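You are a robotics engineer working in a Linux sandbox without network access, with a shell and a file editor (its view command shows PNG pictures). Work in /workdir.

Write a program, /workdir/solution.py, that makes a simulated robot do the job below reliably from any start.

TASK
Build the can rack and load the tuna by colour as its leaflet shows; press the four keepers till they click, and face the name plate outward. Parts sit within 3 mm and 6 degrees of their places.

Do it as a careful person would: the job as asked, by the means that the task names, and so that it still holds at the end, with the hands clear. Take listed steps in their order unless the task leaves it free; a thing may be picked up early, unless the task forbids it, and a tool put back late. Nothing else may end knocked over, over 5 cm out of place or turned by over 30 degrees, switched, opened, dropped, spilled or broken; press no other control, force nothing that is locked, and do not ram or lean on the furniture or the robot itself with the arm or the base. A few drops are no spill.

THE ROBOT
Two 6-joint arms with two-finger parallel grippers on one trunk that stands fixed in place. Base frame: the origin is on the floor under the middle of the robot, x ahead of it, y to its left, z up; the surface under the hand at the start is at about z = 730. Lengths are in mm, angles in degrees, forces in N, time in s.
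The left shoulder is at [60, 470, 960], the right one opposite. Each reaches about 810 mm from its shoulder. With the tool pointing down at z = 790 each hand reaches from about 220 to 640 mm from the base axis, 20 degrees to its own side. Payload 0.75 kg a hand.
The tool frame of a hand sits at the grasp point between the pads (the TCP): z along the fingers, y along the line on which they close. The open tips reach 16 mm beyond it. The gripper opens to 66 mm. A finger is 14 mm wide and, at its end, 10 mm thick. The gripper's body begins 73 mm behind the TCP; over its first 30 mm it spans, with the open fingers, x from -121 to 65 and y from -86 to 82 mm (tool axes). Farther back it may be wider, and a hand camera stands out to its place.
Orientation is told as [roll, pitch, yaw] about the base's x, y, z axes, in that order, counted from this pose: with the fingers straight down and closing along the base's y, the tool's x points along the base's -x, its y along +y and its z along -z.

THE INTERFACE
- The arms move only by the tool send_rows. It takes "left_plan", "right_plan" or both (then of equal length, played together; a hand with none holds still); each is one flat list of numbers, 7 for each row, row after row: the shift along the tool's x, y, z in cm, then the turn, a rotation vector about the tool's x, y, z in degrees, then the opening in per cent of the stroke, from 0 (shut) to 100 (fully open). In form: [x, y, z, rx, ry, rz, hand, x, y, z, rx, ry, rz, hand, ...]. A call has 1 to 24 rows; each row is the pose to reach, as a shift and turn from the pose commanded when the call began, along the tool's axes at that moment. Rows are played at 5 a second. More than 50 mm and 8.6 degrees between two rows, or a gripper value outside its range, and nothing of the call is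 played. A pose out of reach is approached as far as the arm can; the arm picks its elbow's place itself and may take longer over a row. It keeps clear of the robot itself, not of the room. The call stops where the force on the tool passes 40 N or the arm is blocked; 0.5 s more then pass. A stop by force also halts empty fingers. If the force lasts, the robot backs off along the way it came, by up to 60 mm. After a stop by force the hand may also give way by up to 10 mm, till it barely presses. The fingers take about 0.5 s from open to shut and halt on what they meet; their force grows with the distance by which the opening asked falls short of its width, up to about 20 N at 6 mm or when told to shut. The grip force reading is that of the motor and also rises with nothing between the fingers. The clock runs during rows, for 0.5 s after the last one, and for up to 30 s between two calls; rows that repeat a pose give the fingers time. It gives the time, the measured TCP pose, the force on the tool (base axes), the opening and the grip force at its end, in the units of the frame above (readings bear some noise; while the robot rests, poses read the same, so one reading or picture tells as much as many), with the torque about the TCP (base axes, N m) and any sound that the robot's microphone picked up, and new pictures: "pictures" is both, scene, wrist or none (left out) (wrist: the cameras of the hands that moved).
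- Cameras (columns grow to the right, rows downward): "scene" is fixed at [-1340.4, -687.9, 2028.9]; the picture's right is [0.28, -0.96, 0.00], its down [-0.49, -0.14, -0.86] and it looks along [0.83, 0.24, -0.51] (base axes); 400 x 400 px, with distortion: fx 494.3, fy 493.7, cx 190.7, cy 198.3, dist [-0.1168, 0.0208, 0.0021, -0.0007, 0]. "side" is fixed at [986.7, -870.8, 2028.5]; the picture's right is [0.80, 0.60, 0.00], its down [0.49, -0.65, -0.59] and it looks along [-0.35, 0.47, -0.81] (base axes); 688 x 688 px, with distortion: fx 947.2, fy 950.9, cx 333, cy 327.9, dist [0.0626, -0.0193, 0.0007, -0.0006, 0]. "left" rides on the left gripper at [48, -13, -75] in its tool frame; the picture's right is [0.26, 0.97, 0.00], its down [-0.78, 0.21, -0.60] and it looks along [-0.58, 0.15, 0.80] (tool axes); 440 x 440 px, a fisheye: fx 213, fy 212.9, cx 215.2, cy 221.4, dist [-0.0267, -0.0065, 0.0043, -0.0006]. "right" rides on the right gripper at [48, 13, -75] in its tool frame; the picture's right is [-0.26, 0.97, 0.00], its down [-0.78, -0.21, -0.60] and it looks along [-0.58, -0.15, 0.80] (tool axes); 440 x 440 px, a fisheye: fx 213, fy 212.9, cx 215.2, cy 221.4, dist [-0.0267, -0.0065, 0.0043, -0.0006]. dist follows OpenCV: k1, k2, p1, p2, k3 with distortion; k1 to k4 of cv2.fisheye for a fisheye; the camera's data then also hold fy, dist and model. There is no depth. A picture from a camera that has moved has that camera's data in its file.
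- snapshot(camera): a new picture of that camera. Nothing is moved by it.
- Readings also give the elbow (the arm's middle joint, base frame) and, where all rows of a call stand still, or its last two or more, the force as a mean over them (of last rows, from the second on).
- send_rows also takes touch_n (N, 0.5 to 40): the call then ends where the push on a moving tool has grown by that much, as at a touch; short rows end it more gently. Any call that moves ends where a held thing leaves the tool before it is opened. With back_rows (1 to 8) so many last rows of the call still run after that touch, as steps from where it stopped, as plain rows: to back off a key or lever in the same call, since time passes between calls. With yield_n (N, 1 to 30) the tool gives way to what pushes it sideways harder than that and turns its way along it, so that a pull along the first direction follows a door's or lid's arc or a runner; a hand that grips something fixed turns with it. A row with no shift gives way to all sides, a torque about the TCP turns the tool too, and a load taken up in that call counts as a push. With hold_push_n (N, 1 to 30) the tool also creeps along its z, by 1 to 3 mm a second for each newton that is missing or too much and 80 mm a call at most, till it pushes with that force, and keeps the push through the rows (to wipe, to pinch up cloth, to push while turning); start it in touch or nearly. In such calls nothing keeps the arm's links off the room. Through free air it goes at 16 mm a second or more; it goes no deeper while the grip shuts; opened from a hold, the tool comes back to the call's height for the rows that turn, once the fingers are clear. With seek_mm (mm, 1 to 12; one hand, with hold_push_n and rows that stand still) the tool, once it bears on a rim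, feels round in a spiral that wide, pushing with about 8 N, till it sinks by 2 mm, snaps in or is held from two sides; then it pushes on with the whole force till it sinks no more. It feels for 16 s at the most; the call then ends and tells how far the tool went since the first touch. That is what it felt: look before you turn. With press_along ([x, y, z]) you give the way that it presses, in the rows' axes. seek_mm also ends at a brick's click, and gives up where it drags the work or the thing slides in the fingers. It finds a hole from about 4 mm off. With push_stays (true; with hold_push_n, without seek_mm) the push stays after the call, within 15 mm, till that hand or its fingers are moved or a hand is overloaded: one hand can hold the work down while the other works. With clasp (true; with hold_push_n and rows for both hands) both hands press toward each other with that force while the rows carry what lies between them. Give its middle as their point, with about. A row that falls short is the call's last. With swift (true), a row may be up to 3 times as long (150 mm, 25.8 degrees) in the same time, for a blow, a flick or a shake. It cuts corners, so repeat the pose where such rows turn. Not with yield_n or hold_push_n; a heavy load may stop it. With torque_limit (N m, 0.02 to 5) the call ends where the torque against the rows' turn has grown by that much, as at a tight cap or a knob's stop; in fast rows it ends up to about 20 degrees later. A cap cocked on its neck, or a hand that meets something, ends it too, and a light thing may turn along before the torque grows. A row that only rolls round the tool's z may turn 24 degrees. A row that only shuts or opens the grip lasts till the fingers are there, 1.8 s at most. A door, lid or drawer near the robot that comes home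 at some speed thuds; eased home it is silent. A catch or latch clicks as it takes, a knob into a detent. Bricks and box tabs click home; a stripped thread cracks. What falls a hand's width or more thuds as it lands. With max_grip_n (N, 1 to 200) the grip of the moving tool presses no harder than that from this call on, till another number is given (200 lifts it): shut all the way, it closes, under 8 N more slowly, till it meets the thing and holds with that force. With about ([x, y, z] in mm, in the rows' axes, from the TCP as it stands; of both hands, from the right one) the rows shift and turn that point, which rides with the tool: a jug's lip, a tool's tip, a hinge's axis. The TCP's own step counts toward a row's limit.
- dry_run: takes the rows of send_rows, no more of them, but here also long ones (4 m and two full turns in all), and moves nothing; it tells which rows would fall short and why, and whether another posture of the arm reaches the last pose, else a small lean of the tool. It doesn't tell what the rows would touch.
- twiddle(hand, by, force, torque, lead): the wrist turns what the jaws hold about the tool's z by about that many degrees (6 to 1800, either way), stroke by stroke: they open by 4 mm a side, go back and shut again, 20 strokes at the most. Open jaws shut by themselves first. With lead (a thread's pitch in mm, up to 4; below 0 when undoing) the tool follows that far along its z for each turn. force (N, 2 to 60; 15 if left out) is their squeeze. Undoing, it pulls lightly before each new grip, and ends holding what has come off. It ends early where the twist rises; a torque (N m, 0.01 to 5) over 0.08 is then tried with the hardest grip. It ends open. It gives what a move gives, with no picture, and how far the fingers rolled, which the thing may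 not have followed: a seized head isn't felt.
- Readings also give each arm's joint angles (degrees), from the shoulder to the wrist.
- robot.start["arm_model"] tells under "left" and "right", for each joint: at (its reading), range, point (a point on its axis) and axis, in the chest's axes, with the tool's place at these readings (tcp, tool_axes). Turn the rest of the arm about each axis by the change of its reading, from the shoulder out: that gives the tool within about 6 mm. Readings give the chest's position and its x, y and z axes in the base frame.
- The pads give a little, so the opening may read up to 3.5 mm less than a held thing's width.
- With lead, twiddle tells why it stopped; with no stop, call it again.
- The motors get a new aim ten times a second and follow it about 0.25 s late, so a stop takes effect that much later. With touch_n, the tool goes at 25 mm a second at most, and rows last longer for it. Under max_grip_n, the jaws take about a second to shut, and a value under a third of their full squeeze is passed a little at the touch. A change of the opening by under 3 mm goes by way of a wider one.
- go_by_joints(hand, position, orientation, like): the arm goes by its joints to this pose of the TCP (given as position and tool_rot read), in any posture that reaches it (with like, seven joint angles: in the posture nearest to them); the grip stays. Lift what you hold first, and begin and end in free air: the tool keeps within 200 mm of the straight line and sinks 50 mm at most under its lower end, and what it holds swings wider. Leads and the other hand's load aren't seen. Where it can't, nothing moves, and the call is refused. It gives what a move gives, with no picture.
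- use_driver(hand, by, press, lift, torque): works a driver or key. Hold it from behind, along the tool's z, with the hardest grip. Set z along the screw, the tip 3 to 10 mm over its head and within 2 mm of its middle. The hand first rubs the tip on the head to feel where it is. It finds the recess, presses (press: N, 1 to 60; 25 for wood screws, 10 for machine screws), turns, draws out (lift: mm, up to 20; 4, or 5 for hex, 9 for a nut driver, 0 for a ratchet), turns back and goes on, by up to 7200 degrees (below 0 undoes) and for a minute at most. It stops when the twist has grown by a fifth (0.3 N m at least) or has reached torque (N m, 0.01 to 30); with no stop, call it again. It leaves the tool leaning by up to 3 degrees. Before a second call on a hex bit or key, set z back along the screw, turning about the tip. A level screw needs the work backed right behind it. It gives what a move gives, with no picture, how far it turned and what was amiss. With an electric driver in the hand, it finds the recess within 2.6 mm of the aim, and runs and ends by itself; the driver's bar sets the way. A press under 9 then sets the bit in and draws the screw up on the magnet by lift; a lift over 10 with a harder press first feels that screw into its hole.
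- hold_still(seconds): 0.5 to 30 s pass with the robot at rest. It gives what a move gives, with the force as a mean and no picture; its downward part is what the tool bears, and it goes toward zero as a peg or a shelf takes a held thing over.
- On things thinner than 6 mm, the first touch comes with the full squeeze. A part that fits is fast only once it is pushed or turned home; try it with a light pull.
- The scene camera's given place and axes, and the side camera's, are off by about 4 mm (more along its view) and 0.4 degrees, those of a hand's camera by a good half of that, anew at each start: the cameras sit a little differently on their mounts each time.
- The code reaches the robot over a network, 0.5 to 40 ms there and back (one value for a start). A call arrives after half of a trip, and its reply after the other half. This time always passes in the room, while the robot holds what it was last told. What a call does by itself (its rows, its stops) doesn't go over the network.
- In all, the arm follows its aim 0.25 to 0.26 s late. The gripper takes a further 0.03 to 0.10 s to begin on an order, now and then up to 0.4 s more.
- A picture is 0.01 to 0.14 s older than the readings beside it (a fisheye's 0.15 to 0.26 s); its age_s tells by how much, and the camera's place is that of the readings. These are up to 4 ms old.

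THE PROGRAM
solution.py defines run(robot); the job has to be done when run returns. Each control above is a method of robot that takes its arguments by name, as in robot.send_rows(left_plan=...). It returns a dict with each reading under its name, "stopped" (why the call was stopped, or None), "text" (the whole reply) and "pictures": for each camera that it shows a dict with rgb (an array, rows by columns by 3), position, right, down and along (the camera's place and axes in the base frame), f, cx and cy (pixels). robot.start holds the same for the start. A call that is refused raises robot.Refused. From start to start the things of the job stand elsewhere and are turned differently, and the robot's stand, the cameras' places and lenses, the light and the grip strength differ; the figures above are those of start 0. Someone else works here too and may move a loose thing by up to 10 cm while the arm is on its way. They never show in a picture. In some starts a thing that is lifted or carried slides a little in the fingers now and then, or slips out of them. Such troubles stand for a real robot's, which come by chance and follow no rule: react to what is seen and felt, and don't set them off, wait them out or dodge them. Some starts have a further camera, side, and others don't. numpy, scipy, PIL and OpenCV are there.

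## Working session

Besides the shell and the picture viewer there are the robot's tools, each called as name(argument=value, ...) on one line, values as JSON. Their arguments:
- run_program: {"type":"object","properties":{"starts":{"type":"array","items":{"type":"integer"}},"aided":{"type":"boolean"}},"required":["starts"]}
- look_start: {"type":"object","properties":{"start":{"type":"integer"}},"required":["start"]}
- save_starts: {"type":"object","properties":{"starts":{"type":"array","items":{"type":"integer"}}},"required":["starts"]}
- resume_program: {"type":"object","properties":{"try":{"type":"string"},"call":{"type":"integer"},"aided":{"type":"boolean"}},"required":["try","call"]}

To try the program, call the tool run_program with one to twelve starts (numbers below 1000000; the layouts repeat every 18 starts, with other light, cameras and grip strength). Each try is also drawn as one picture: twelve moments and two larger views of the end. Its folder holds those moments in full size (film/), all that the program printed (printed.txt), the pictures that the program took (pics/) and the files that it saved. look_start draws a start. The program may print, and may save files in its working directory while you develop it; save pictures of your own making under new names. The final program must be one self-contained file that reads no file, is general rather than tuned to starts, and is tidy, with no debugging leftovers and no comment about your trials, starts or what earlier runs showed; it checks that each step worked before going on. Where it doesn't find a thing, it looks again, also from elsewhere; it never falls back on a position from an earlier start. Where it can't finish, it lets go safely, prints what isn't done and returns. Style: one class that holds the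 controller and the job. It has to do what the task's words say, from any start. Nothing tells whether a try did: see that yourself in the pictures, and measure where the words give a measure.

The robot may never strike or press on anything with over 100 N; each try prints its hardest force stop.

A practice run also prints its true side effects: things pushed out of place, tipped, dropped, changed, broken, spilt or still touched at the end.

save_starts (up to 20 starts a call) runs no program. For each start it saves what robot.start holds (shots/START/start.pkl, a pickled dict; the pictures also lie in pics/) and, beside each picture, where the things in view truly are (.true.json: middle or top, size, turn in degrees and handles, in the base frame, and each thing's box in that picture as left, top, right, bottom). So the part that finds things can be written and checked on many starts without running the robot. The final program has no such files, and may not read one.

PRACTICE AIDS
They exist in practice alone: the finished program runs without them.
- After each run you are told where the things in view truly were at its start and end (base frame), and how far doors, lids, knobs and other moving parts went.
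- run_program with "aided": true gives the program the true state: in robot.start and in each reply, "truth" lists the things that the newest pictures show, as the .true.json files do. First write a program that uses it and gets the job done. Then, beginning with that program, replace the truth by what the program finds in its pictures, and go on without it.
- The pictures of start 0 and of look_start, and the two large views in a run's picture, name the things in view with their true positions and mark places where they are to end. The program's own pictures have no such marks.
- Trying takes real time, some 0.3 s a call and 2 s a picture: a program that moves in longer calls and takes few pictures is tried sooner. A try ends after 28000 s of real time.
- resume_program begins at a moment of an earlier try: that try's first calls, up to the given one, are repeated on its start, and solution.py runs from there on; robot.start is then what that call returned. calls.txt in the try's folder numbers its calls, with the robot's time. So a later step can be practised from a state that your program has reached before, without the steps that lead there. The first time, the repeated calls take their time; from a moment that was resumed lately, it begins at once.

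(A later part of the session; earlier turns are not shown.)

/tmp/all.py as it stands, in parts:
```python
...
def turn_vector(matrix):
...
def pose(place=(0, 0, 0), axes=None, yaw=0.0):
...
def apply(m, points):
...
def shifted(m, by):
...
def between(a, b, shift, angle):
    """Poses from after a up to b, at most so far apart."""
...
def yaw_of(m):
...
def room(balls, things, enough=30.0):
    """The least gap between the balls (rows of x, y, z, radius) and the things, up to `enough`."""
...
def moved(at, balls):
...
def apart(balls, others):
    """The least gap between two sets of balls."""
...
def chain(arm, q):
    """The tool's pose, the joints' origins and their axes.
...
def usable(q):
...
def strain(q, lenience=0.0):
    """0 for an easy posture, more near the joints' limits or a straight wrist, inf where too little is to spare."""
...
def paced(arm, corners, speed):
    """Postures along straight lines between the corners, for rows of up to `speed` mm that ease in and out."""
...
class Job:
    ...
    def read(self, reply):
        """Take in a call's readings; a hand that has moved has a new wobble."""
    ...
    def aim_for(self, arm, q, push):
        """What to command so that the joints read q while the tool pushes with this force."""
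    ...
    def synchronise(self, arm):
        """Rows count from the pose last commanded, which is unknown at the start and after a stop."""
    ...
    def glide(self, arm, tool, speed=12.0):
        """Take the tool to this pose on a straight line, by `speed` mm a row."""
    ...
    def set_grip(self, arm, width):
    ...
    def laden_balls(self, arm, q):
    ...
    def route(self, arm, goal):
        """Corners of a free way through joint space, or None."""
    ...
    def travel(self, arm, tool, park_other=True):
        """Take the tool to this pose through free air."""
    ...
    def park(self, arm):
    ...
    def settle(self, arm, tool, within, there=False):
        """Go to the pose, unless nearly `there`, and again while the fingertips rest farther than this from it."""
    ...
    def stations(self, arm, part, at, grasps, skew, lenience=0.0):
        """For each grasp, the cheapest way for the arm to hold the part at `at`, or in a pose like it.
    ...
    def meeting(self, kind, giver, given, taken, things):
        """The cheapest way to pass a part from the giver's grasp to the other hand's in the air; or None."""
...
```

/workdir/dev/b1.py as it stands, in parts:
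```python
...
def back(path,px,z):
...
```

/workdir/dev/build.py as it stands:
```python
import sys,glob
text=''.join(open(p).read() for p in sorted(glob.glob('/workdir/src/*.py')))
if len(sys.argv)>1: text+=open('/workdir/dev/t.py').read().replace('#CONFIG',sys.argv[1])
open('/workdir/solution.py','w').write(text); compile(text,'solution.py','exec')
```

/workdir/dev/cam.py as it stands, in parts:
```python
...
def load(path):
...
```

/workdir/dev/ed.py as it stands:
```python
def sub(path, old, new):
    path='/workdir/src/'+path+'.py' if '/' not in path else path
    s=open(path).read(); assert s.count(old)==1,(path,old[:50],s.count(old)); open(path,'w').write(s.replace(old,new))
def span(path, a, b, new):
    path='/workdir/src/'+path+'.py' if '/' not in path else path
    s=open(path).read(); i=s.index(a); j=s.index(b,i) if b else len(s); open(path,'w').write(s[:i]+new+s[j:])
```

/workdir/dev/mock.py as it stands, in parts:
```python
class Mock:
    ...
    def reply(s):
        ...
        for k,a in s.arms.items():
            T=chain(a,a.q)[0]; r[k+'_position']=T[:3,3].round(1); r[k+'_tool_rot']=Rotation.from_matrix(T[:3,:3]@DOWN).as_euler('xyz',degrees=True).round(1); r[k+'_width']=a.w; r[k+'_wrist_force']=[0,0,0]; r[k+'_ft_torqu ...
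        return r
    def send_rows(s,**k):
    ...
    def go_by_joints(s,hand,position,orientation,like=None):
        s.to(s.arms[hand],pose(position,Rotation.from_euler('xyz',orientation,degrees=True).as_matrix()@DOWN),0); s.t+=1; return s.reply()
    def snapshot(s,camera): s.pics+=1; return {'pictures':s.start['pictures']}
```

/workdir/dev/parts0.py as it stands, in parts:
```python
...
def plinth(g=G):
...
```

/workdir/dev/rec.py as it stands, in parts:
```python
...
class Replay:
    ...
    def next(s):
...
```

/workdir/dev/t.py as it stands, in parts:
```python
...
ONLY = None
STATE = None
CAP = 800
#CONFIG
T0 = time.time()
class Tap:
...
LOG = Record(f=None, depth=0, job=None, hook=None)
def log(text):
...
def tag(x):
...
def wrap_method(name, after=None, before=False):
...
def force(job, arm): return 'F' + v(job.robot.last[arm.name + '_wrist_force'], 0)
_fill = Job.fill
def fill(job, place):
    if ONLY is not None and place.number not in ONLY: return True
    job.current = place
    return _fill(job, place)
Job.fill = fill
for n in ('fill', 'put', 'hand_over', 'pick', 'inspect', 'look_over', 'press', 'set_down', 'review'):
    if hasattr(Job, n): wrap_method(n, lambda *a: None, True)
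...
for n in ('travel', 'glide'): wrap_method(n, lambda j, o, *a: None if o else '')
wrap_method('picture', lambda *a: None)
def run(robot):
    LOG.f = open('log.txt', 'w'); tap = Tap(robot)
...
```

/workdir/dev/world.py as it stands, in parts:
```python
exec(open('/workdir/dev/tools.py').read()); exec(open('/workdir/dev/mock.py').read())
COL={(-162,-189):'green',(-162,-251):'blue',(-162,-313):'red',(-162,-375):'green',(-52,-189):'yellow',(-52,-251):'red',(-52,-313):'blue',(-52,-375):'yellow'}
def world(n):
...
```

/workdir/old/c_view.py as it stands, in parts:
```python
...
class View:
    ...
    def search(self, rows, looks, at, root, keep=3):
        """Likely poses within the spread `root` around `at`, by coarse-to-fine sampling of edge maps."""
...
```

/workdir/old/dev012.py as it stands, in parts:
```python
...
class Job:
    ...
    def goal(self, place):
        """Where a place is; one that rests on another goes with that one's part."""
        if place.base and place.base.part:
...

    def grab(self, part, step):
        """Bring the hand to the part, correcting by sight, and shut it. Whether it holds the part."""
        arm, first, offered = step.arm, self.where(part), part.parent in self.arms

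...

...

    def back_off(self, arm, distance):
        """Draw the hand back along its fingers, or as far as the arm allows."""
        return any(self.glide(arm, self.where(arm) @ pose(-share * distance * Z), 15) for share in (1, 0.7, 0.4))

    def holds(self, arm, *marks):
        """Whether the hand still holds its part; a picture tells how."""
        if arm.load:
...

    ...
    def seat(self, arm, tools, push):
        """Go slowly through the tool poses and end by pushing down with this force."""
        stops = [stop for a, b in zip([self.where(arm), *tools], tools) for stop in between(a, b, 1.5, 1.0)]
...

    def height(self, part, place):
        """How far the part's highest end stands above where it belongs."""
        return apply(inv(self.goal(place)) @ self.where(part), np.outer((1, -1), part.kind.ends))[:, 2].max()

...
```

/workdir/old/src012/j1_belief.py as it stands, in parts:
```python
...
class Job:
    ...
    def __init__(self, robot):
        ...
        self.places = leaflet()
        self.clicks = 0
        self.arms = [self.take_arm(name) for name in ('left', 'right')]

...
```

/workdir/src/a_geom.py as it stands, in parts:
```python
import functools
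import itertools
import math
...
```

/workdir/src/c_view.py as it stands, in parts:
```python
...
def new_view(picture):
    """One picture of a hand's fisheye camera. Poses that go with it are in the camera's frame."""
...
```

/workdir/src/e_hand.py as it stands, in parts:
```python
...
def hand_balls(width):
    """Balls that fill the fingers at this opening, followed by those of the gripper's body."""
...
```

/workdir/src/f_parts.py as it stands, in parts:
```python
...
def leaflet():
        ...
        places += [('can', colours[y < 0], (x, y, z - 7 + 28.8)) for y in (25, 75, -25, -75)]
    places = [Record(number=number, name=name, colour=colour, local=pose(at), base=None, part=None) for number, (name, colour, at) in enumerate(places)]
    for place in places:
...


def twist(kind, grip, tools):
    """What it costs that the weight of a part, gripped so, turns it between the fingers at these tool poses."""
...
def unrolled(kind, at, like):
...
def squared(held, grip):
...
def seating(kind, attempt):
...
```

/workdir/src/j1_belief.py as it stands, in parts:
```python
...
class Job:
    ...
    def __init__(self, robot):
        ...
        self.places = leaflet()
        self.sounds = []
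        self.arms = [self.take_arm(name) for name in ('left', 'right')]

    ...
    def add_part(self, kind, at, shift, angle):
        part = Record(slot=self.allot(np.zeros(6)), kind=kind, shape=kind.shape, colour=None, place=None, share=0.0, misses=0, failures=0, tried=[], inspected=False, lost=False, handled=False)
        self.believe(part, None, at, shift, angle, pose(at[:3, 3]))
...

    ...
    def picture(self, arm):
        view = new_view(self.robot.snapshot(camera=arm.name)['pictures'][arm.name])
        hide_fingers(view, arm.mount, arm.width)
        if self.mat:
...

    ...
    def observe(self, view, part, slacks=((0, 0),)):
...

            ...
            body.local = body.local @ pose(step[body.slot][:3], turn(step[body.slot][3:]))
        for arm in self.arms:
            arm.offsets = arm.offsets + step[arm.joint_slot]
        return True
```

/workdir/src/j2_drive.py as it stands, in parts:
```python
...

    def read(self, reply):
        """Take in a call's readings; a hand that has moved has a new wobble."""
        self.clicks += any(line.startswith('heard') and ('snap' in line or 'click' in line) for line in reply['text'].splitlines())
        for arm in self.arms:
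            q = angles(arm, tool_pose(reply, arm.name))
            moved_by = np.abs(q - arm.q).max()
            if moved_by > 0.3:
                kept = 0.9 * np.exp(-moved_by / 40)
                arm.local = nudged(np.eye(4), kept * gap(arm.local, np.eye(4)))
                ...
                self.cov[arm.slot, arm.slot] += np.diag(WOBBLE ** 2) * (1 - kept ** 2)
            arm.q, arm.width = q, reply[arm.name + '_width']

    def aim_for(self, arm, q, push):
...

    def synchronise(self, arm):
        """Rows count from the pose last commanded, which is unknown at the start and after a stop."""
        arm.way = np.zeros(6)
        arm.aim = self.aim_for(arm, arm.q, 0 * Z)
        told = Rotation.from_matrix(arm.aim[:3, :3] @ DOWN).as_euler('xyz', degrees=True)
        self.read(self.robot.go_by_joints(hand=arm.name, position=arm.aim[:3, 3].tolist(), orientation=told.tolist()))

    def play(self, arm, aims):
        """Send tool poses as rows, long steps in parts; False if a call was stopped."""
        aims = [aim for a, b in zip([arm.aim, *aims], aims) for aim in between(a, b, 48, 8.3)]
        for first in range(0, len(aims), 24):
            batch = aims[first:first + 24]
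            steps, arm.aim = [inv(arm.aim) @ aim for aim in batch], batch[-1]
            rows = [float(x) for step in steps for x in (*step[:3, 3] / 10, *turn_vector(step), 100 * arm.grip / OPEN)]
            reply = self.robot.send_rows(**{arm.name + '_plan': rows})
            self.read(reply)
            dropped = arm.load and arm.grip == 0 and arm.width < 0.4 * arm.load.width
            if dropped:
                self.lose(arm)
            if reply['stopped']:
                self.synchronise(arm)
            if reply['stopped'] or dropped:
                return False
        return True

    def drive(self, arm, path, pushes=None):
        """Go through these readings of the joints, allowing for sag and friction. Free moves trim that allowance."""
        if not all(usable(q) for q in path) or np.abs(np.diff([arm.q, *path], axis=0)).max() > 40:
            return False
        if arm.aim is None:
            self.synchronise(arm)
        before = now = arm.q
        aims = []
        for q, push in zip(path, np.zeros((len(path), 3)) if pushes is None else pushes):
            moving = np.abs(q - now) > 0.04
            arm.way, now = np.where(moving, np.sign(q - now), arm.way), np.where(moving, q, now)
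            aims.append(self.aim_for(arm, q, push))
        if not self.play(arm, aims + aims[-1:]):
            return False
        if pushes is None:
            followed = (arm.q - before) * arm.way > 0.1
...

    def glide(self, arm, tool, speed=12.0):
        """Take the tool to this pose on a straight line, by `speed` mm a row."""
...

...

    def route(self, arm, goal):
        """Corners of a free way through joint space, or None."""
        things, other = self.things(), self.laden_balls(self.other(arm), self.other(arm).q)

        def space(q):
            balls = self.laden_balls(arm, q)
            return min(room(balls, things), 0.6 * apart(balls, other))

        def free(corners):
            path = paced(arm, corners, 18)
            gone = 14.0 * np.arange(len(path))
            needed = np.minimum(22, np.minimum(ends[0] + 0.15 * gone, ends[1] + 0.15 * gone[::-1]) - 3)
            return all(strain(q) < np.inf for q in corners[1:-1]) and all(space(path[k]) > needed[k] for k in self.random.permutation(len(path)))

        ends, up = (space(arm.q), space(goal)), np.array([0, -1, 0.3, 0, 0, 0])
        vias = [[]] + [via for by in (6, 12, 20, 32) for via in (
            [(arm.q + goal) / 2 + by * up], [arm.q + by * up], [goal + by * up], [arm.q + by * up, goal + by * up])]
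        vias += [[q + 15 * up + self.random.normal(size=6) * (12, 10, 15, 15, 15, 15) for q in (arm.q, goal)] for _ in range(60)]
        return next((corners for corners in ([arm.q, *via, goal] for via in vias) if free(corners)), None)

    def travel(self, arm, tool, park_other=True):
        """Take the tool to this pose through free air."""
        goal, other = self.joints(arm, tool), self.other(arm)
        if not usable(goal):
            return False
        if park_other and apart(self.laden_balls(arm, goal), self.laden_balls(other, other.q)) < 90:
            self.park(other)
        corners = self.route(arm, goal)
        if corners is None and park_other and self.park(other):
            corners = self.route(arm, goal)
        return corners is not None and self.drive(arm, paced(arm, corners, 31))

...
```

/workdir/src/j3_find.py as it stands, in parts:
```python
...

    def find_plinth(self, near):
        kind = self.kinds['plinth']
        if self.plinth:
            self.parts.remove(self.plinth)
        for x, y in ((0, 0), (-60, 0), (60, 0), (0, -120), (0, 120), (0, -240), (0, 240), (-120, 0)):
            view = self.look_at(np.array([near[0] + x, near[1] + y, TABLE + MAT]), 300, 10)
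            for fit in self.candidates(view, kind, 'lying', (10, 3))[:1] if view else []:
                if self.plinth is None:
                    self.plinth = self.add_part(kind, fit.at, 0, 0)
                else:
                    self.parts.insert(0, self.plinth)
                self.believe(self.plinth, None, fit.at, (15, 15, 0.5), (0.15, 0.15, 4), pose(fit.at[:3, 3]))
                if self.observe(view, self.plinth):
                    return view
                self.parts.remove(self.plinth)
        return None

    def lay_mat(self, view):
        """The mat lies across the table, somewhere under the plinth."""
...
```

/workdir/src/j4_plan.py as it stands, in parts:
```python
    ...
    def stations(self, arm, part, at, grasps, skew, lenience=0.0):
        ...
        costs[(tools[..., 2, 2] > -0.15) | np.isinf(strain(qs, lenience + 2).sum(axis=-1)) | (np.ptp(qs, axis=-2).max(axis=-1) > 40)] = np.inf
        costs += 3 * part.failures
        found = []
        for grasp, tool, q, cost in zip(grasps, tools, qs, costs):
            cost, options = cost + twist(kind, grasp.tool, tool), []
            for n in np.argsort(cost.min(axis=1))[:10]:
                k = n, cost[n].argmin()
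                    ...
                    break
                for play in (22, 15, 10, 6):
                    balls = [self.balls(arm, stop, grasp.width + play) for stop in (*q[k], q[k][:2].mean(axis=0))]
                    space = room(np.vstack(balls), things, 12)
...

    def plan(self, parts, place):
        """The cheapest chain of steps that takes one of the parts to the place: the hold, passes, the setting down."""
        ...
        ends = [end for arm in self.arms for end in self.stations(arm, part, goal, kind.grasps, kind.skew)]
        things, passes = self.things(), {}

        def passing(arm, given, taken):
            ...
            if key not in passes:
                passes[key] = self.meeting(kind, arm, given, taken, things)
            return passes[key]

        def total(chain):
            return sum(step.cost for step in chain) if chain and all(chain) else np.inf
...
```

```bash
cd /workdir; cat > /tmp/e2.py <<'E'
import sys; sys.path.insert(0,'/workdir/dev')
from ed import *
span('j2_drive','    def read(self, reply):','        for arm in self.arms:\n            q = angles','''    def read(self, reply):
        """Take in a call's readings; a hand that has moved has a new wobble. False if a part was dropped."""
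        for line in reply['text'].splitlines():
            if line.startswith('heard'):
                self.clicks += 'snap' in line or 'click' in line
                for place in self.places if 'pop' in line else ():
                    place.unlatched = place.name == 'keeper'
''')
sub('j2_drive','''            arm.q, arm.width = q, reply[arm.name + '_width']
''','''            arm.q, arm.width, arm.readings = q, reply[arm.name + '_width'], reply[arm.name + '_joint angles']
        emptied = [arm for arm in self.arms if arm.load and arm.grip == 0 and arm.width < 0.4 * arm.load.width]
        for arm in emptied:
            self.lose(arm)
        return not emptied
''')
span('j2_drive','    def synchronise(self, arm):','    def glide(','''    def synchronise(self, arm):
        """Rows count from the pose last commanded, which is unknown at the start and after a stop."""
        arm.way = np.zeros(6)
        aim = self.aim_for(arm, arm.q, 0 * Z)
        told = Rotation.from_matrix(aim[:3, :3] @ DOWN).as_euler('xyz', degrees=True)
        with contextlib.suppress(self.robot.Refused):
            reply = self.robot.go_by_joints(hand=arm.name, position=aim[:3, 3].tolist(), orientation=told.tolist(),
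                                            like=list(arm.readings))
            arm.in_step = not reply['stopped']
            self.read(reply)
        arm.aim = aim if arm.in_step else chain(arm, arm.q)[0]

    def play(self, arm, aims):
        """Send tool poses as rows, long steps in parts. False if a call was stopped, fell short or dropped a part."""
        aims = [aim for a, b in zip([arm.aim, *aims], aims) for aim in between(a, b, 48, 8.3)]
        for first in range(0, len(aims), 24):
            batch = aims[first:first + 24]
            steps, arm.aim = [inv(arm.aim) @ aim for aim in batch], batch[-1]
            rows = [float(x) for step in steps for x in (*step[:3, 3] / 10, *turn_vector(step), 100 * arm.grip / OPEN)]
            reply = self.robot.send_rows(**{arm.name + '_plan': rows})
            halted = reply['stopped'] or 'out of reach' in reply['text']
            arm.in_step = arm.in_step and not halted
            if not self.read(reply) or halted:
                return False
        return True

    def drive(self, arm, path, pushes=None):
        """Go through these readings of the joints, allowing for sag and friction. Free moves trim that allowance."""
        if not arm.in_step:
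            self.synchronise(arm)
        if not all(usable(q) for q in path) or np.abs(np.diff([arm.q, *path], axis=0)).max() > 40:
            return False
        before = now = arm.q
        aims = []
        for q, push in zip(path, np.zeros((len(path), 3)) if pushes is None else pushes):
            moving = np.abs(q - now) > 0.04
            arm.way, now = np.where(moving, np.sign(q - now), arm.way), np.where(moving, q, now)
            aims.append(self.aim_for(arm, q, push))
        if not self.play(arm, aims + aims[-1:]):
            return False
        if pushes is not None:
            return True
        if np.abs(path[-1] - arm.q).max() > 4:
            arm.in_step = False
            return False
        followed = (arm.q - before) * arm.way > 0.1
        arm.trim += followed * np.clip(path[-1] - arm.q, -0.5, 0.5) * (0.15, 0.25, 0.25, 0.1, 0.1, 0.1)
        return True

''')
sub('j2_drive','''        if arm.aim is None:
            self.synchronise(arm)
        self.play(arm, [arm.aim] * 2)''','''        if not arm.in_step:
            self.synchronise(arm)
        self.play(arm, [arm.aim] * 2)''')
span('j2_drive','    def route(self, arm, goal):','    def travel(','''    def route(self, arm, goal):
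        """Corners of a free way through joint space, or None. It keeps high above the mat if it can."""
        things, other = self.things(), self.laden_balls(self.other(arm), self.other(arm).q)
        up = np.array([0, -1, 0.3, 0, 0, 0])

        def spaces(q):
            balls = self.laden_balls(arm, q)
            return np.array([room(balls, things), 0.6 * apart(balls, other), min(balls[:, 2] - balls[:, 3]) - TABLE - 75])

        def free(corners, heeded):
            if any(strain(q) == np.inf for q in corners[1:-1]):
                return False
            path = paced(arm, corners, 18)
            gone = 14.0 * np.arange(len(path))[:, None]
            needed = np.minimum(22, np.minimum(ends[0] + 0.15 * gone, ends[1] + 0.15 * gone[::-1]) - 3)
            return all((spaces(path[k]) > needed[k])[:heeded].all() for k in self.random.permutation(len(path)))

        def retreats(q):
            stops = [self.joints(arm, self.hand_at(arm, q) @ pose(-back * Z)) for back in (50, 100)]
            return [[]] + [[stop] for stop in stops + [q + by * up for by in (6, 12, 20, 32)] if np.abs(stop - q).max() < 45]

        ends = spaces(arm.q), spaces(goal)
        vias = [a + b for a, b in itertools.product(retreats(arm.q), retreats(goal))]
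        vias += [[(arm.q + goal) / 2 + by * up] for by in (6, 12, 20, 32)]
        vias.sort(key=lambda via: len(paced(arm, [arm.q, *via, goal], 31)))
        vias += [[q + 15 * up + self.random.normal(size=6) * (12, 10, 15, 15, 15, 15) for q in (arm.q, goal)] for _ in range(60)]
        ways = [[arm.q, *via, goal] for via in vias]
        return next((way for heeded, count in ((3, 40), (2, None)) for way in ways[:count] if free(way, heeded)), None)

''')
sub('a_geom','import functools\n','import contextlib\nimport functools\n')
sub('j1_belief','self.sounds = []','self.clicks = 0')
sub('f_parts','base=None, part=None)','base=None, part=None, unlatched=False)')

# ---- planner
sub('j4_plan','''        costs += 3 * part.failures
        found = []
        for grasp, tool, q, cost in zip(grasps, tools, qs, costs):
            cost, options = cost + twist(kind, grasp.tool, tool), []
''','''        found = []
        for grasp, tool, q, cost in zip(grasps, tools, qs, costs):
            cost, options = cost + twist(kind, grasp.tool, tool), []
''')
sub('j4_plan','''                for play in (22, 15, 10, 6):
''','''                for play in np.minimum((22, 15, 10, 6), OPEN - grasp.width):
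''')
span('j4_plan','    def plan(self, parts, place):','        things, passes = self.things(), {}','''    def as_held(self, part):
        return Record(number=-1, tool=inv(part.local), width=part.width)

    def plan(self, parts, place):
        """A chain of steps that takes one of the parts to the place: the hold, passes, the setting down. Or None."""
        return self.cheapest(parts, self.goal(place), 0.0) or self.cheapest(parts, self.goal(place), 3.0)

    def cheapest(self, parts, goal, lenience):
        part, kind = parts[0], parts[0].kind
        ends = [end for arm in self.arms for end in self.stations(arm, part, goal, kind.grasps, kind.skew, lenience)]
        if part.parent in self.arms:
            starts = [Record(cost=0.0, arm=part.parent, part=part, grasp=self.as_held(part))]
            for end in self.stations(part.parent, part, goal, [starts[0].grasp], kind.skew, 3.0):
                end.cost += 3 * part.tried.count('put') - 2
                ends.append(end)
        else:
            starts = [start for part in parts for arm in self.arms
                      for start in self.stations(arm, part, self.where(part), kind.grasps, 16, lenience)]
            for start in starts:
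                tried = start.part.tried.count((start.arm.name, start.grasp.number))
                start.cost += 3 * (tried + start.part.failures + 1 - start.part.share)
''')
sub('j4_plan','''                passes[key] = self.meeting(kind, arm, given, taken, things)
''','''                passes[key] = self.meeting(kind, arm, given, taken, things)
                if passes[key]:
                    passes[key].cost += 3 * part.tried.count((self.other(arm).name, taken.number))
''')
sub('j4_plan',"end.cost += 3 * part.tried.count('put') - 2","end.cost -= 2")
E
python /tmp/e2.py
cat > src/j5_skills.py <<'E'

    # ------------------------------------------------------------ handling the parts

    def goal(self, place):
        """Where a place is; one that rests on another goes with that one's part."""
        if place.base and place.base.part:
            return self.where(place.base.part) @ inv(place.base.local) @ place.local
        return self.where(self.plinth) @ place.local

    def grab(self, part, step):
        """Bring the hand to the part, correcting by sight, and shut it. Whether it holds the part."""
        arm, grasp, first, giver = step.arm, step.grasp, self.where(part), part.parent
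        offered = giver in self.arms

        def tool(back):
            return unrolled(part.kind, self.where(part), first) @ step.tool @ pose(-back * Z)

        def sighted(needed):
            seen = self.check(arm, part)
            return part.parent is giver and (offered or (seen if needed else seen is not False))

        near = next(back for back in range(4, 200, 4) if room(moved(tool(back), hand_balls(0)[:66]), [(part.shape, first)]) > 5)
        arm.grip = min(grasp.width + step.play, OPEN)
        if self.travel(arm, tool(max(45, near + 10)), not offered):
            stages = [near] * (near < 32) + [0]
            if (all(sighted(True) and self.settle(arm, tool(back), step.play / 5) for back in stages)
                    and sighted(False) and self.settle(arm, tool(0), min(step.play / 4, 2.5), True)):
                if grasp.dip and not offered:
                    self.drive(arm, [self.joints(arm, tool(-grasp.dip))], [0 * Z])
                self.set_grip(arm, 0)
                if abs(arm.width + 0.7 - grasp.width) < min(3.5, 0.6 * grasp.width):
                    self.take_up(arm, part, grasp, unrolled(part.kind, self.where(part), first) @ step.symmetry)
                    return True
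                self.set_grip(arm, max(arm.width, grasp.width) + step.play)
            self.back_off(arm, 45)
        part.tried.append((arm.name, grasp.number))
        return False

    def take_up(self, arm, part, grasp, at):
        """From now on the part, which was at `at` before the fingers shut, rides with this hand."""
        hand = self.where(arm)
        self.leave_stand(part)
        self.believe(part, arm, hand @ squared(inv(hand) @ at, grasp.tool), (1.5, 0.4, 1.5), (1, 2, 1), hand @ pose(PAD))
        arm.load, part.width, part.handled, part.lost = part, grasp.width, True, False

    def back_off(self, arm, distance):
        """Draw the hand back along its fingers, or as far as the arm allows."""
        return any(self.glide(arm, self.where(arm) @ pose(-share * distance * Z), 15) for share in (1, 0.7, 0.4))

    def holds(self, arm, *marks):
        """Whether the hand still holds its part; a picture tells how."""
        if arm.load:
            self.check(arm, arm.load, *marks)
        return arm.load is not None

    def lose(self, arm):
        """The hand's part has slipped out; it is to be looked for below."""
        part, arm.load = arm.load, None
        below = pose((*apply(self.where(part), part.shape.middle)[:2], TABLE + MAT), yaw=yaw_of(self.where(part)))
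        self.believe(part, None, below @ part.kind.rests[-1], 20, 20)
        part.lost, part.tried = True, []

    def pick(self, step):
        arm, part = step.arm, step.part
        if self.grab(part, step):
            part.home = inv(self.where(self.mat)) @ self.where(part)
            self.glide(arm, shifted(self.where(arm), part.kind.lift * Z), 8)
            self.holds(arm)
        else:
            part.lost, part.failures = True, part.failures + 1

    def hand_over(self, part, step):
        """Pass the part to the other hand in the air."""
        giver, taker, width = part.parent, step.arm, part.width
        offer = step.at @ inv(part.local)
        if apart(self.laden_balls(giver, self.joints(giver, offer)), self.laden_balls(taker, taker.q)) < 60:
            self.park(taker)
        if self.travel(giver, offer, False) and self.holds(giver) and self.grab(part, step):
            giver.load = None
            self.set_grip(giver, width + 12)
            self.back_off(giver, 60)
            self.park(giver)
            self.holds(taker)
        elif giver.load:
            part.failures += 0.5
            self.park(taker)

    def put(self, part, place, step):
        """Carry the part over its place, line it up by sight and seat it. Whether it sits."""
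        arm, kind, first = part.parent, part.kind, part.local
        marks = [self.plinth] + [other.part for other in self.places if other.part and other.name in ('side', 'rod')]

        def tool(by):
            return self.goal(place) @ by @ step.tool @ first @ inv(unrolled(kind, part.local, first))

        def lined_up(by):
            for _ in range(3):
                if not (self.glide(arm, tool(by)) and self.holds(arm, *marks)):
                    return False
                if np.linalg.norm(apply(self.where(arm), PAD) - apply(tool(by), PAD)) < 2.5:
                    break
            return True

        if not (self.travel(arm, tool(pose((kind.entry + 22) * Z))) and self.holds(arm, *marks)):
            return False
        if self.plinth.misses:
            return self.check_plinth(arm)
        for attempt in range(4):
            way, clicks = seating(kind, attempt), self.clicks
            if not lined_up(way[0]):
                break
            self.seat(arm, [tool(by) for by in way], kind.push)
            for push in (16, 28) if place.name == 'keeper' else ():
                if arm.load and self.clicks == clicks and self.height(part, place) < 7.5:
                    self.seat(arm, [tool(way[-1])], push)
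            if not self.holds(arm, *marks):
                break
            aside = kind.rolls * abs(self.offset(part, place)[0][1])
            if self.clicks > clicks or (place.name != 'keeper' and self.height(part, place) < 2.8 and aside < 1.4 + 0.3 * attempt):
                place.unlatched = False
                self.let_go(arm, step.play, 5.0 * (place.name == 'keeper'))
                return True
        if arm.load:
            self.glide(arm, shifted(self.where(arm), (kind.entry + 10) * Z), 8)
        return False

    def check_plinth(self, arm):
        """Clear the view and look for the plinth anew."""
        self.park(arm)
        self.plinth.misses = 0
        self.find_plinth(self.where(self.plinth)[:2, 3])
        return False

    def seat(self, arm, tools, push):
        """Go slowly through the tool poses and end by pushing down with this force."""
        stops = [stop for a, b in zip([self.where(arm), *tools], tools) for stop in between(a, b, 1.5, 1.0)]
        ramp = np.linspace(0, 1, int(push / 3) + 3)[1:]
        pushes = np.outer(np.r_[np.zeros(len(stops)), ramp], -push * Z)
        return self.drive(arm, [self.joints(arm, stop) for stop in stops + stops[-1:] * len(ramp)], pushes)

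    def offset(self, part, place):
        return misfit(part.kind, inv(self.goal(place)) @ self.where(part))

    def height(self, part, place):
        """How far the part's highest end stands above where it belongs."""
        return apply(inv(self.goal(place)) @ self.where(part), np.outer((1, -1), part.kind.ends))[:, 2].max()

    def let_go(self, arm, play, push=0.0):
        """Ease the hand's push to this force, open it and draw it back."""
        part, arm.load = arm.load, None
        self.drive(arm, [arm.q], [-push * Z])
        self.believe(part, self.plinth, self.where(part), 1.5, 1.5)
        self.set_grip(arm, part.width + min(play, 12))
        self.back_off(arm, 55)

    def set_down(self, part):
        """Put a held part back where it was, or else on a free spot of the mat."""
        arm, kind, things, mat = part.parent, part.kind, self.things(), self.where(self.mat)
        rests = [shifted(rest, -apply(rest, kind.shape.corners)[:, 2].min() * Z) for rest in kind.rests[::-1]]
        spots = sorted(self.mat.kind.spots[::3], key=lambda spot: np.linalg.norm(apply(mat, spot) - self.where(part)[:3, 3]))
        ats = (mat @ pose(spot, yaw=yaw) @ rest for spot in spots for yaw in range(0, 360, 45) for rest in rests)
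        clear = (at for at in ats if room(moved(shifted(at, 20 * Z), kind.balls), things) > 19)
        for at in itertools.islice(itertools.chain([mat @ part.home], clear), 400):
            for step in self.stations(arm, part, at, [self.as_held(part)], 16, 3.0):
                if self.travel(arm, shifted(at, (kind.lift + 5) * Z) @ step.tool) and self.seat(arm, [at @ step.tool], 1.0):
                    self.let_go(arm, step.play)
                    self.believe(part, None, self.where(part), 4, 4)
                    part.lost = True
                if not arm.load:
                    return

    def sits(self, part, place):
        shift, angle = self.offset(part, place)
        return (np.abs(shift) < (3.5, 2.2 if place.name == 'can' else 2.8, 3.5)).all() and np.linalg.norm(angle) < 5

    def judge(self, arm, part, place):
        """Count the place as filled if the part is seen to sit in it, or was heard to latch."""
        latched = place.name == 'keeper' and not place.unlatched
        seen = self.check(arm, part, self.plinth)
        for tilt, heading in ((25, 0), (25, 45), (25, -45)):
            if latched or (seen and self.sits(part, place)):
                break
            view = self.look_at(self.goal(place)[:3, 3], 230, tilt, heading)
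            if view:
                self.observe(view, self.plinth)
                seen = self.observe(view, part, SLACKS)
        if latched or (seen and self.sits(part, place)):
            part.place, place.part = place, part
        else:
            part.place, place.part, part.lost, part.failures = None, None, not seen, part.failures + 1

    def press(self, place):
        """Push a keeper home with the shut fingertips; one that is home already stays silent."""
        part = place.part
        steps = [step for arm in self.arms for step in self.stations(arm, part, self.where(part), part.kind.presses, 0, 3.0)]
        for step in sorted(steps, key=lambda step: step.cost)[:3]:
            arm, clicks = step.arm, self.clicks
            arm.grip = 0

            def tool(back):
                return self.where(part) @ step.tool @ pose(back * step.tool[2, :3])

            if self.travel(arm, tool(40)):
                self.check(arm, part, self.plinth)
                pressed = self.settle(arm, tool(5), 1.5) and self.seat(arm, [tool(0)], 18)
                borne = np.linalg.norm(self.where(arm)[:3, 3] - tool(0)[:3, 3]) < 4
                self.back_off(arm, 45)
                if self.clicks > clicks or (pressed and borne):
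                    place.unlatched = False
                    return
E
cat > src/j6_job.py <<'E'

    # ------------------------------------------------------------ the job

    def survey(self):
        """Find the plinth, the mat and the parts on and beside it."""
        view = self.find_plinth((530, -30))
        if view is None:
            return False
        self.lay_mat(view)
        standing = ['rod', 'side', 'plate', 'can']
        for number, look in enumerate(TOUR + ROUND[:10]):
            if number < len(TOUR) or self.lacking(standing):
                self.look_over(*look, self.lacking(standing) + [self.kinds['keeper']], 'standing')
        return True

    def loose(self, place):
        """The parts that could fill the place; if one of them is in a hand, only that."""
        parts = [part for part in self.parts if part.kind.name == place.name and place.colour in (None, part.colour)]
        return [part for part in parts if part.parent in self.arms] or [part for part in parts if not part.place and part.failures < 6]

    def fetch(self, place, parts):
        """Pick up the part that gets to the place best, or first take a closer look at one."""
        lost, astray = [part for part in parts if part.lost], [part for part in parts if part.handled]
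        steps = None if lost else astray and self.plan(astray, place) or self.plan(parts, place)
        if steps is None:
            part = min(lost or parts, key=lambda part: part.failures)
            part.failures += 2 * (not lost)
            self.inspect(part)
        elif place.name == 'keeper' and not steps[0].part.inspected:
            self.inspect(steps[0].part)
        else:
            self.pick(steps[0])

    def deliver(self, place, part):
        """Take a held part one stage nearer to its place; after some failures it is set down for a new start."""
        arm, failures, steps = part.parent, part.failures, self.plan([part], place)
        if steps is None:
            part.failures += 2
        elif len(steps) > 2:
            self.hand_over(part, steps[1])
        elif self.put(part, place, steps[1]):
            self.judge(arm, part, place)
        elif arm.load:
            part.failures += 1
        if arm.load and part.failures // 2 > failures // 2:
            self.set_down(part)

    def fill(self, place):
        """Bring a fitting part to the place, stage by stage, from however things stand."""
        looks = ((look, way) for tour in (TOUR, ROUND) for way in ('lying', 'tumbled') for look in tour)
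        for _ in range(30):
            while not (place.part or self.loose(place)) and (search := next(looks, None)):
                self.look_over(*search[0], [self.kinds[place.name]], search[1])
            parts = self.loose(place)
            if place.part or not parts:
                break
            if parts[0].parent in self.arms:
                self.deliver(place, parts[0])
            else:
                self.fetch(place, parts)
        if all(other.part for other in self.places if other.name == place.name):
            for phantom in [part for part in self.parts if part.kind.name == place.name and not part.place]:
                self.forget(phantom)
        for keeper in self.places:
            if keeper.part and keeper.unlatched:
                self.press(keeper)
        return place.part is not None

    def review(self):
        """Look at the rack from both sides; a part that was seen amiss and never in its place is counted as not done."""
        verdicts = {place.number: [] for place in self.places}
        for y in (-60, 60):
            view = self.look_at(apply(self.where(self.plinth), (-20, y, 60)), 260, 25)
            for place in self.places if view and self.observe(view, self.plinth) else ():
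                if place.name in ('can', 'plate'):
                    seen = self.observe(view, place.part, SLACKS)
                    verdicts[place.number] += [] if seen is None else [seen and self.sits(place.part, place)]
        for place in self.places:
            if verdicts[place.number] and not any(verdicts[place.number]):
                self.judge(view.arm, place.part, place)
        return all(place.part for place in self.places)

    def work(self):
        if self.survey():
            for _ in range(3):
                if not all(self.fill(place) for place in self.places) or self.review():
                    break

    def finish(self):
        """Empty the hands, take them away and tell what is not done."""
        for arm in self.arms:
            if arm.load:
                self.set_down(arm.load)
            self.park(arm)
        undone = [f"{place.colour or ''} {place.name} at {place.local[:2, 3].round().tolist()}".strip()
                  for place in self.places if place.unlatched or not place.part]
        print('Not done: ' + ', '.join(undone) if undone else 'The rack is built and loaded.')


def run(robot):
    job = Job(robot)
    try:
        job.work()
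    except robot.Refused as refusal:
        print('A call was refused:', refusal)
    job.finish()
E
python dev/build.py
```

```text
(no output)
```

```bash
cd /workdir; cat > /tmp/e3.py <<'E'
import sys; sys.path.insert(0,'/workdir/dev')
from ed import *
span('j2_drive','    def read(self, reply):','        for arm in self.arms:\n            q = angles','''    def listen(self, reply):
        """Count the clicks; after a pop, any of the keepers may have come loose."""
        for line in reply['text'].splitlines():
            if line.startswith('heard'):
                self.clicks += 'snap' in line or 'click' in line
                for place in self.places if 'pop' in line else ():
                    place.unlatched = place.name == 'keeper'

    def read(self, reply):
        """Take in a call's readings; a hand that has moved has a new wobble. False if a part was dropped."""
        self.listen(reply)
''')
sub('j1_belief','''        view = new_view(self.robot.snapshot(camera=arm.name)['pictures'][arm.name])
''','''        reply = self.robot.snapshot(camera=arm.name)
        self.listen(reply)
        view = new_view(reply['pictures'][arm.name])
''')
sub('j1_belief','inspected=False, lost=False, handled=False)','inspected=False, lost=False, handled=False, home=None)')
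span('j3_find','    def find_plinth(self, near):','    def lay_mat(','''    def find_plinth(self, near):
        """Look for the plinth round this place; what stands on it is believed to go with it. The view that shows it, or None."""
        kind, known = self.kinds['plinth'], self.parts
        for x, y in ((0, 0), (-60, 0), (60, 0), (0, -120), (0, 120), (0, -240), (0, 240), (-120, 0)):
            view = self.look_at(np.array([near[0] + x, near[1] + y, TABLE + MAT]), 300, 10)
            self.parts = [part for part in known if not self.plinth or self.plinth not in (part, part.parent)]
            fits = self.candidates(view, kind, 'lying', (10, 3)) if view else []
            self.parts = known
            if fits:
                self.plinth = self.plinth or self.add_part(kind, fits[0].at, 0, 0)
                self.believe(self.plinth, None, fits[0].at, (15, 15, 0.5), (0.15, 0.15, 4), pose(fits[0].at[:3, 3]))
                if self.observe(view, self.plinth):
                    return view
        return None

''')
sub('j5_skills','''                self.set_grip(arm, 0)
                if abs(arm.width + 0.7 - grasp.width) < min(3.5, 0.6 * grasp.width):
                    self.take_up(arm, part, grasp, unrolled(part.kind, self.where(part), first) @ step.symmetry)
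''','''                at = unrolled(part.kind, self.where(part), first) @ step.symmetry
                self.set_grip(arm, 0)
                if abs(arm.width + 0.7 - grasp.width) < min(3.5, 0.6 * grasp.width):
                    self.take_up(arm, part, grasp, at)
''')
sub('j5_skills','''        rests = [shifted(rest, -apply(rest, kind.shape.corners)[:, 2].min() * Z) for rest in kind.rests[::-1]]
''','''        rests = [*kind.rests[::-1], pose(axes=self.where(part)[:3, :3])]
        rests = [shifted(rest, -apply(rest, kind.shape.corners)[:, 2].min() * Z) for rest in rests]
''')
sub('j5_skills',"latched = place.name == 'keeper' and not place.unlatched","latched = place.name == 'keeper'")
E
python /tmp/e3.py
python - <<'E'
import sys; sys.path.insert(0,'/workdir/dev')
from ed import *
T='/workdir/dev/t.py'
sub(T,"STATE = None\n","STATE = None\nDROP = {}\n")
sub(T,"""    job.current = place
    return _fill(job, place)""","""    job.current = place
    if not place.part:
        pickle.dump(({k: x for k, x in vars(job).items() if k != 'robot'}, len(job.robot.rec)), open('state%02d.pkl' % place.number, 'wb'))
    return _fill(job, place)""")
sub(T,"'press', 'set_down', 'review'):","'press', 'set_down', 'review', 'find_plinth', 'finish'):")
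sub(T,"wrap_method('picture', lambda *a: None)\n","""wrap_method('synchronise', lambda j, o, arm: None if arm.in_step else 'NOT IN STEP')
OBS, VIEWS, CUR = [], {}, Record(part=None)
_fit, _match, _picture = fit_shape, Job.match, Job.picture
def fit_shape(view, shape, at, cov, others=()):
    f = _fit(view, shape, at, cov, others)
    if CUR.part: OBS.append(Record(pic=LOG.job.robot.pics, call=len(LOG.job.robot.rec), tag=tag(CUR.part), shape=shape, at=at, cov=cov, others=[(s, a.astype(np.float32)) for s, a in others], fit=Record(**vars(f))))
    return f
def match(s, view, part):
    CUR.part = part; o = _match(s, view, part); CUR.part = None; return o
def picture(s, arm):
    v = _picture(s, arm)
    VIEWS[s.robot.pics] = Record(focal=v.focal, centre=v.centre, dist=v.dist, free=np.packbits(v.free), balance=arm.balance, camera=s.camera(arm), name=arm.name, parts=[(tag(p), p.shape, s.where(p)) for p in s.parts],
        job=pickle.dumps(Record(arms=[Record(q=a.q, local=a.local, offsets=a.offsets, mount=a.mount, width=a.width) for a in s.arms])))
    return v
Job.match, Job.picture = match, picture
_put = Job.put
def put(s, part, place, step):
    by = DROP.pop(place.number, None)
    if by is not None:
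        arm = part.parent; s.travel(arm, shifted(s.where(arm), np.array(by, float))); log('TEST DROP'); s.set_grip(arm, OPEN); s.set_grip(arm, 0)
        return False
    return _put(s, part, place, step)
Job.put = put
""")
span(T,"def run(robot):",None,'''def run(robot):
    LOG.f = open('log.txt', 'w'); tap = Tap(robot)
    if STATE:
        job = Job.__new__(Job); vars(job).update(pickle.load(open(STATE, 'rb'))[0]); job.robot = tap
    else: job = Job(tap)
    LOG.job = job
    try:
        if STATE: job.survey = lambda: True
        job.work(); job.finish()
    except Exception:
        log(traceback.format_exc())
    finally:
        pickle.dump((robot.start, tap.rec), open('rec.pkl', 'wb')); pickle.dump((OBS, VIEWS), open('obs.pkl', 'wb'))
        if job.plinth: pickle.dump([(tag(p), p.colour, p.place and p.place.number, job.where(p)) for p in job.parts], open('end.pkl', 'wb'))
    print('done', sum(p.part is not None for p in job.places), len(tap.rec), 'cpu %.0f wall %.0f' % (time.process_time(), time.time() - T0))
''')
M='/workdir/dev/mock.py'
sub(M,"r[k+'_ft_torque']=[0,0,0]","r[k+'_ft_torque']=[0,0,0]; r[k+'_joint angles']=[0]*7")
sub(M,"return {'pictures':s.start['pictures']}","return {'pictures':s.start['pictures'],'text':''}")
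E
cat > dev/m2.py <<'E'
# dry test of the skills on the kinematic mock with perfect sight
exec(open('/workdir/dev/world.py').read()); exec(open('/workdir/dev/t.py').read()); os.chdir('/tmp'); CAP=9999
job=world(int(sys.argv[1])); m=job.robot; job.robot=Tap(m); LOG.f=open('/tmp/log%s.txt'%sys.argv[1],'w'); LOG.job=job
Job.observe=lambda s,v,p,k=0: True
Job.inspect=lambda s,p: vars(p).update(inspected=True,lost=False)
g=Job.grab
def grab(s,part,step):
    m.width_of=lambda n,w: max(w,step.grasp.width-1.0); return g(s,part,step)
Job.grab=grab
ju=Job.judge
def judge(s,arm,part,place):
    s.believe(part,s.plinth,s.goal(place),1,1); ju(s,arm,part,place)
    if 'pop' in sys.argv and place.number==9: s.listen({'text':'heard: pop'})
Job.judge=judge
se=Job.seat
def seat(s,*a): s.clicks+=s.current.name=='keeper'; return se(s,*a)
Job.seat=seat
if 'down' in sys.argv:
    pu=Job.put
    Job.put=lambda s,part,place,step: part.failures>=2 and pu(s,part,place,step)
for p in job.places: print(p.name[:2],int(job.fill(p)),end=' ',flush=True)
if all(p.part for p in job.places): job.review()
job.finish()
print(m.calls,m.pics,m.t,time.process_time())
E
export OMP_NUM_THREADS=1; (timeout 500 python dev/m2.py 5 pop > /tmp/o1 2>&1 &  timeout 500 python dev/m2.py 12 down > /tmp/o2 2>&1; wait); tail -8 /tmp/o1 /tmp/o2
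```

```text
tail: option used in invalid context -- 8
```

```bash
cd /workdir; tail -n 8 /tmp/o1; tail -n 8 /tmp/o2; grep -c . /tmp/log5.txt /tmp/log12.txt; grep -n "False\|set_down\|press" /tmp/log5.txt | head -20;  grep -n "False" /tmp/log12.txt | head
```

```text
si 1 si 1 ro 1 ro 1 ro 1 ro 1 ke 1 ke 1 ke 1 ke 1 pl 1 ca 1 ca 1 ca 1 ca 1 ca 1 ca 1 ca 1 ca 1 The rack is built and loaded.
297 178 655.6999999999999 63.897721248
si 1 si 1 ro 1 ro 1 ro 1 ro 1 ke 1 ke 1 ke 1 ke 1 pl 1 ca 1 ca 1 ca 1 ca 1 ca 1 ca 1 ca 1 ca 1 The rack is built and loaded.
479 241 957.0999999999979 96.46439771
/tmp/log5.txt:357
/tmp/log12.txt:542
201:268 p101  361s  press #6keeper
204:276 p102  378s  press #7keeper
207:283 p103  395s  press #8keeper
210:289 p104  409s  press #9keeper
```

```bash
cd /workdir; grep -c set_down /tmp/log12.txt; sed -n 1,30p /tmp/log12.txt | cut -c1-140; cat dev/s4.py dev/k2.py
```

```text
19
  0 p0      0s fill #0side
  0 p0      0s  plan [side6, side7] #0side -> [L[(-63 0 20)](0.9 0.0 -0.5) c9.5 play22.0, R[(14 0 42)](0.3 0.0 -1.0) c5.8 play16, R[(14 0 42
  0 p0      0s  pick L[(-63 0 20)](0.9 0.0 -0.5) c9.5 play22.0
  4 p1      8s   check L side6 -> True share 0.00
  6 p2     10s   check L side6 -> True share 0.00
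  7 p2     11s   grab side6 L[(-63 0 20)](0.9 0.0 -0.5) c9.5 play22.0 -> True width 11.0
  9 p3     12s   check L side6 -> True share 0.00 held (0.0 0.0 0.0 0.0 0.0 0.0)
  9 p3     12s  plan [side6] #0side -> [L[(-63 -0 20)](0.9 -0.0 -0.5) c0.0 play, R[(14 0 42)](0.3 0.0 -1.0) c5.9 play16, R[(14 0 42)](0.3 0.
  9 p3     12s  hand_over side6 R[(14 0 42)](0.3 0.0 -1.0) c5.9 play16
 13 p4     26s   check L side6 -> True share 0.00 held (0.0 0.0 0.0 0.0 0.0 0.0)
 18 p5     39s   check R side6 -> True share 0.00 held (0.0 0.0 0.0 0.0 0.0 0.0)
 20 p6     41s   check R side6 -> True share 0.00 held (0.0 0.0 0.0 0.0 0.0 0.0)
 21 p6     42s   grab side6 R[(14 0 42)](0.3 0.0 -1.0) c5.9 play16 -> True width 11.0
 26 p7     52s   check R side6 -> True share 0.00 held (0.0 0.0 0.0 0.0 0.0 0.0)
 26 p7     52s  plan [side6] #0side -> [R[(14 -0 42)](0.3 -0.0 -1.0) c0.0 play, R[(14 -0 42)](0.3 -0.0 -1.0) c-1.0 play22.0] 
 26 p7     52s  plan [side6] #0side -> [R[(14 -0 42)](0.3 -0.0 -1.0) c0.0 play, R[(14 -0 42)](0.3 -0.0 -1.0) c-1.0 play22.0] 
 26 p7     52s  set_down side6
 31 p7     71s   seat R [1] -> True left (1.3 -0.1 -0.9)F(0 0 0) push 1
 34 p7     74s  plan [side6] #0side -> [R[(14 0 60)](0.5 0.0 -0.9) c9.8 play22.0, R[(14 0 60)](0.5 0.0 -0.9) c0.8 play22.0] 
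 34 p7     74s  pick R[(14 0 60)](0.5 0.0 -0.9) c9.8 play22.0
 36 p8     76s   check R side6 -> True share 0.00
 38 p9     78s   check R side6 -> True share 0.00
 39 p9     78s   grab side6 R[(14 0 60)](0.5 0.0 -0.9) c9.8 play22.0 -> True width 11.0
 41 p10    80s   check R side6 -> True share 0.00 held (0.0 0.0 0.0 0.0 0.0 0.0)
 41 p10    80s  plan [side6] #0side -> [R[(15 -0 61)](0.5 0.0 -0.9) c0.0 play, R[(15 -0 61)](0.5 0.0 -0.9) c-1.1 play22.0] 
 41 p10    80s  put side6 #0side R[(15 -0 61)](0.5 0.0 -0.9) c-1.1 play22.0
 43 p11    84s   check R side6 -> True share 0.00 held (0.0 0.0 0.0 0.0 0.0 0.0) vs place (1.5 0.8 36.0)(0.3 -0.3 -0.1)
 45 p12    85s   check R side6 -> True share 0.00 held (0.0 0.0 0.0 0.0 0.0 0.0) vs place (-3.6 -0.7 20.7)(-0.2 3.1 -0.1)
 46 p12    90s   seat R [5] -> True left (-2.2 -2.7 -7.4)F(0 0 0) push 4
 47 p13    90s   check R side6 -> True share 0.00 held (0.0 0.0 0.0 0.0 0.0 0.0) vs place (-2.8 -3.5 -7.3)(-0.7 0.6 0.2)
exec(open('/workdir/dev/tools.py').read()); exec(open('/workdir/dev/rec.py').read())
def what(job,p):
    r=inv(job.where(job.plinth))@job.where(p); return '%s%s(%.0f %.0f %.0f)%.2f'%(p.kind.name[:2],(p.colour or '')[:1].upper(),*r[:3,3],p.share)
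N=int(sys.argv[1])
for run in sys.argv[2:]:
    t=time.time(); job=Job(Replay(run)); Job.look_at=lambda s,*a,**k: open_loop(s)
    view=job.find_plinth((0,0)); job.lay_mat(view); ims=[overlay(job,view,1)]; out=[]
    for i in range(N):
        view=open_loop(job); n0=list(job.parts); job.recognise(view); got=['-'+what(job,p) for p in n0 if p not in job.parts]
        for kind in job.lacking(['rod','side','plate','can'])+[job.kinds['keeper']]: got+=[what(job,p) for p in job.discover(view,kind)]
        ims.append(overlay(job,view,1)); out+=['|%d'%(i+1)]+got
    print(run,'%.0fs'%(time.time()-t),*out,'LACK',[k.name for k in job.lacking(['rod','side','plate','can','keeper'])],flush=True)
mont([im[20:340,20:420] for im in ims],4,'/workdir/v/a.png')
exec(open('/workdir/dev/jv.py').read())
run,kn=sys.argv[1:3]; ims=[]
for n in map(int,sys.argv[3:]):
    job,view=jobview(run,n,[kn]); kind=job.kinds[kn]; camera=view.camera; screens=job.screens(view.arm,None); doubt=kind.doubt
    root=np.kron(np.eye(2),camera[:3,:3].T)*np.r_[4,4,doubt[0],doubt[1],doubt[1],150/kind.shape.radius]
    free=uncovered(view,[(p.shape,inv(camera)@job.where(p)) for p in job.parts if p.kind.grasps]); out=[]
    print('pic',n,'camera',camera[:3,3].round())
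    for r,rest in enumerate(kind.rests[:3 if kn=='keeper' else 1]):
        for rough in sweep(view,free,kind.shape,rest,camera,functools.partial(job.floor,anywhere=kn=='keeper'),2*kind.count+8):
            at=inv(camera)@rough; stand=[(kind.stand,at)] if kind.stand and r==0 else []
            f=fit_shape(view,kind.shape,at,root@root.T,screens+stand)
            if f.seen: out.append((f.merit,f,r,rough,job.taken(kind,rough),in_view(view,kind.shape,at,screens),label_colour(view,kind.label,f.at,screens+stand) if kind.label is not None else ''))
    out.sort(key=lambda o:-o[0])
    for m,f,r,rough,tk,iv,col in out[:4]: print('  rest',r,(camera@f.at)[:3,3].round(),'yaw %.0f merit %.2f seen %.0f paint %.2f weakest %.2f'%(yaw_of(rough),m,f.seen,f.paint,f.weakest),'taken' if tk else '','view %.2f'%iv,col)
    view.rgb=view.rgb.clip(0,255); ims.append(draw(view,[(kind.shape,o[1].at) for o in out[:1]],1.4,mask=False))
w=min(3,len(ims)); ims+=[ims[0]*0]*(-len(ims)%w); cv2.imwrite('/workdir/v/a.png',np.vstack([np.hstack(ims[k:k+w]) for k in range(0,len(ims),w)]))
```

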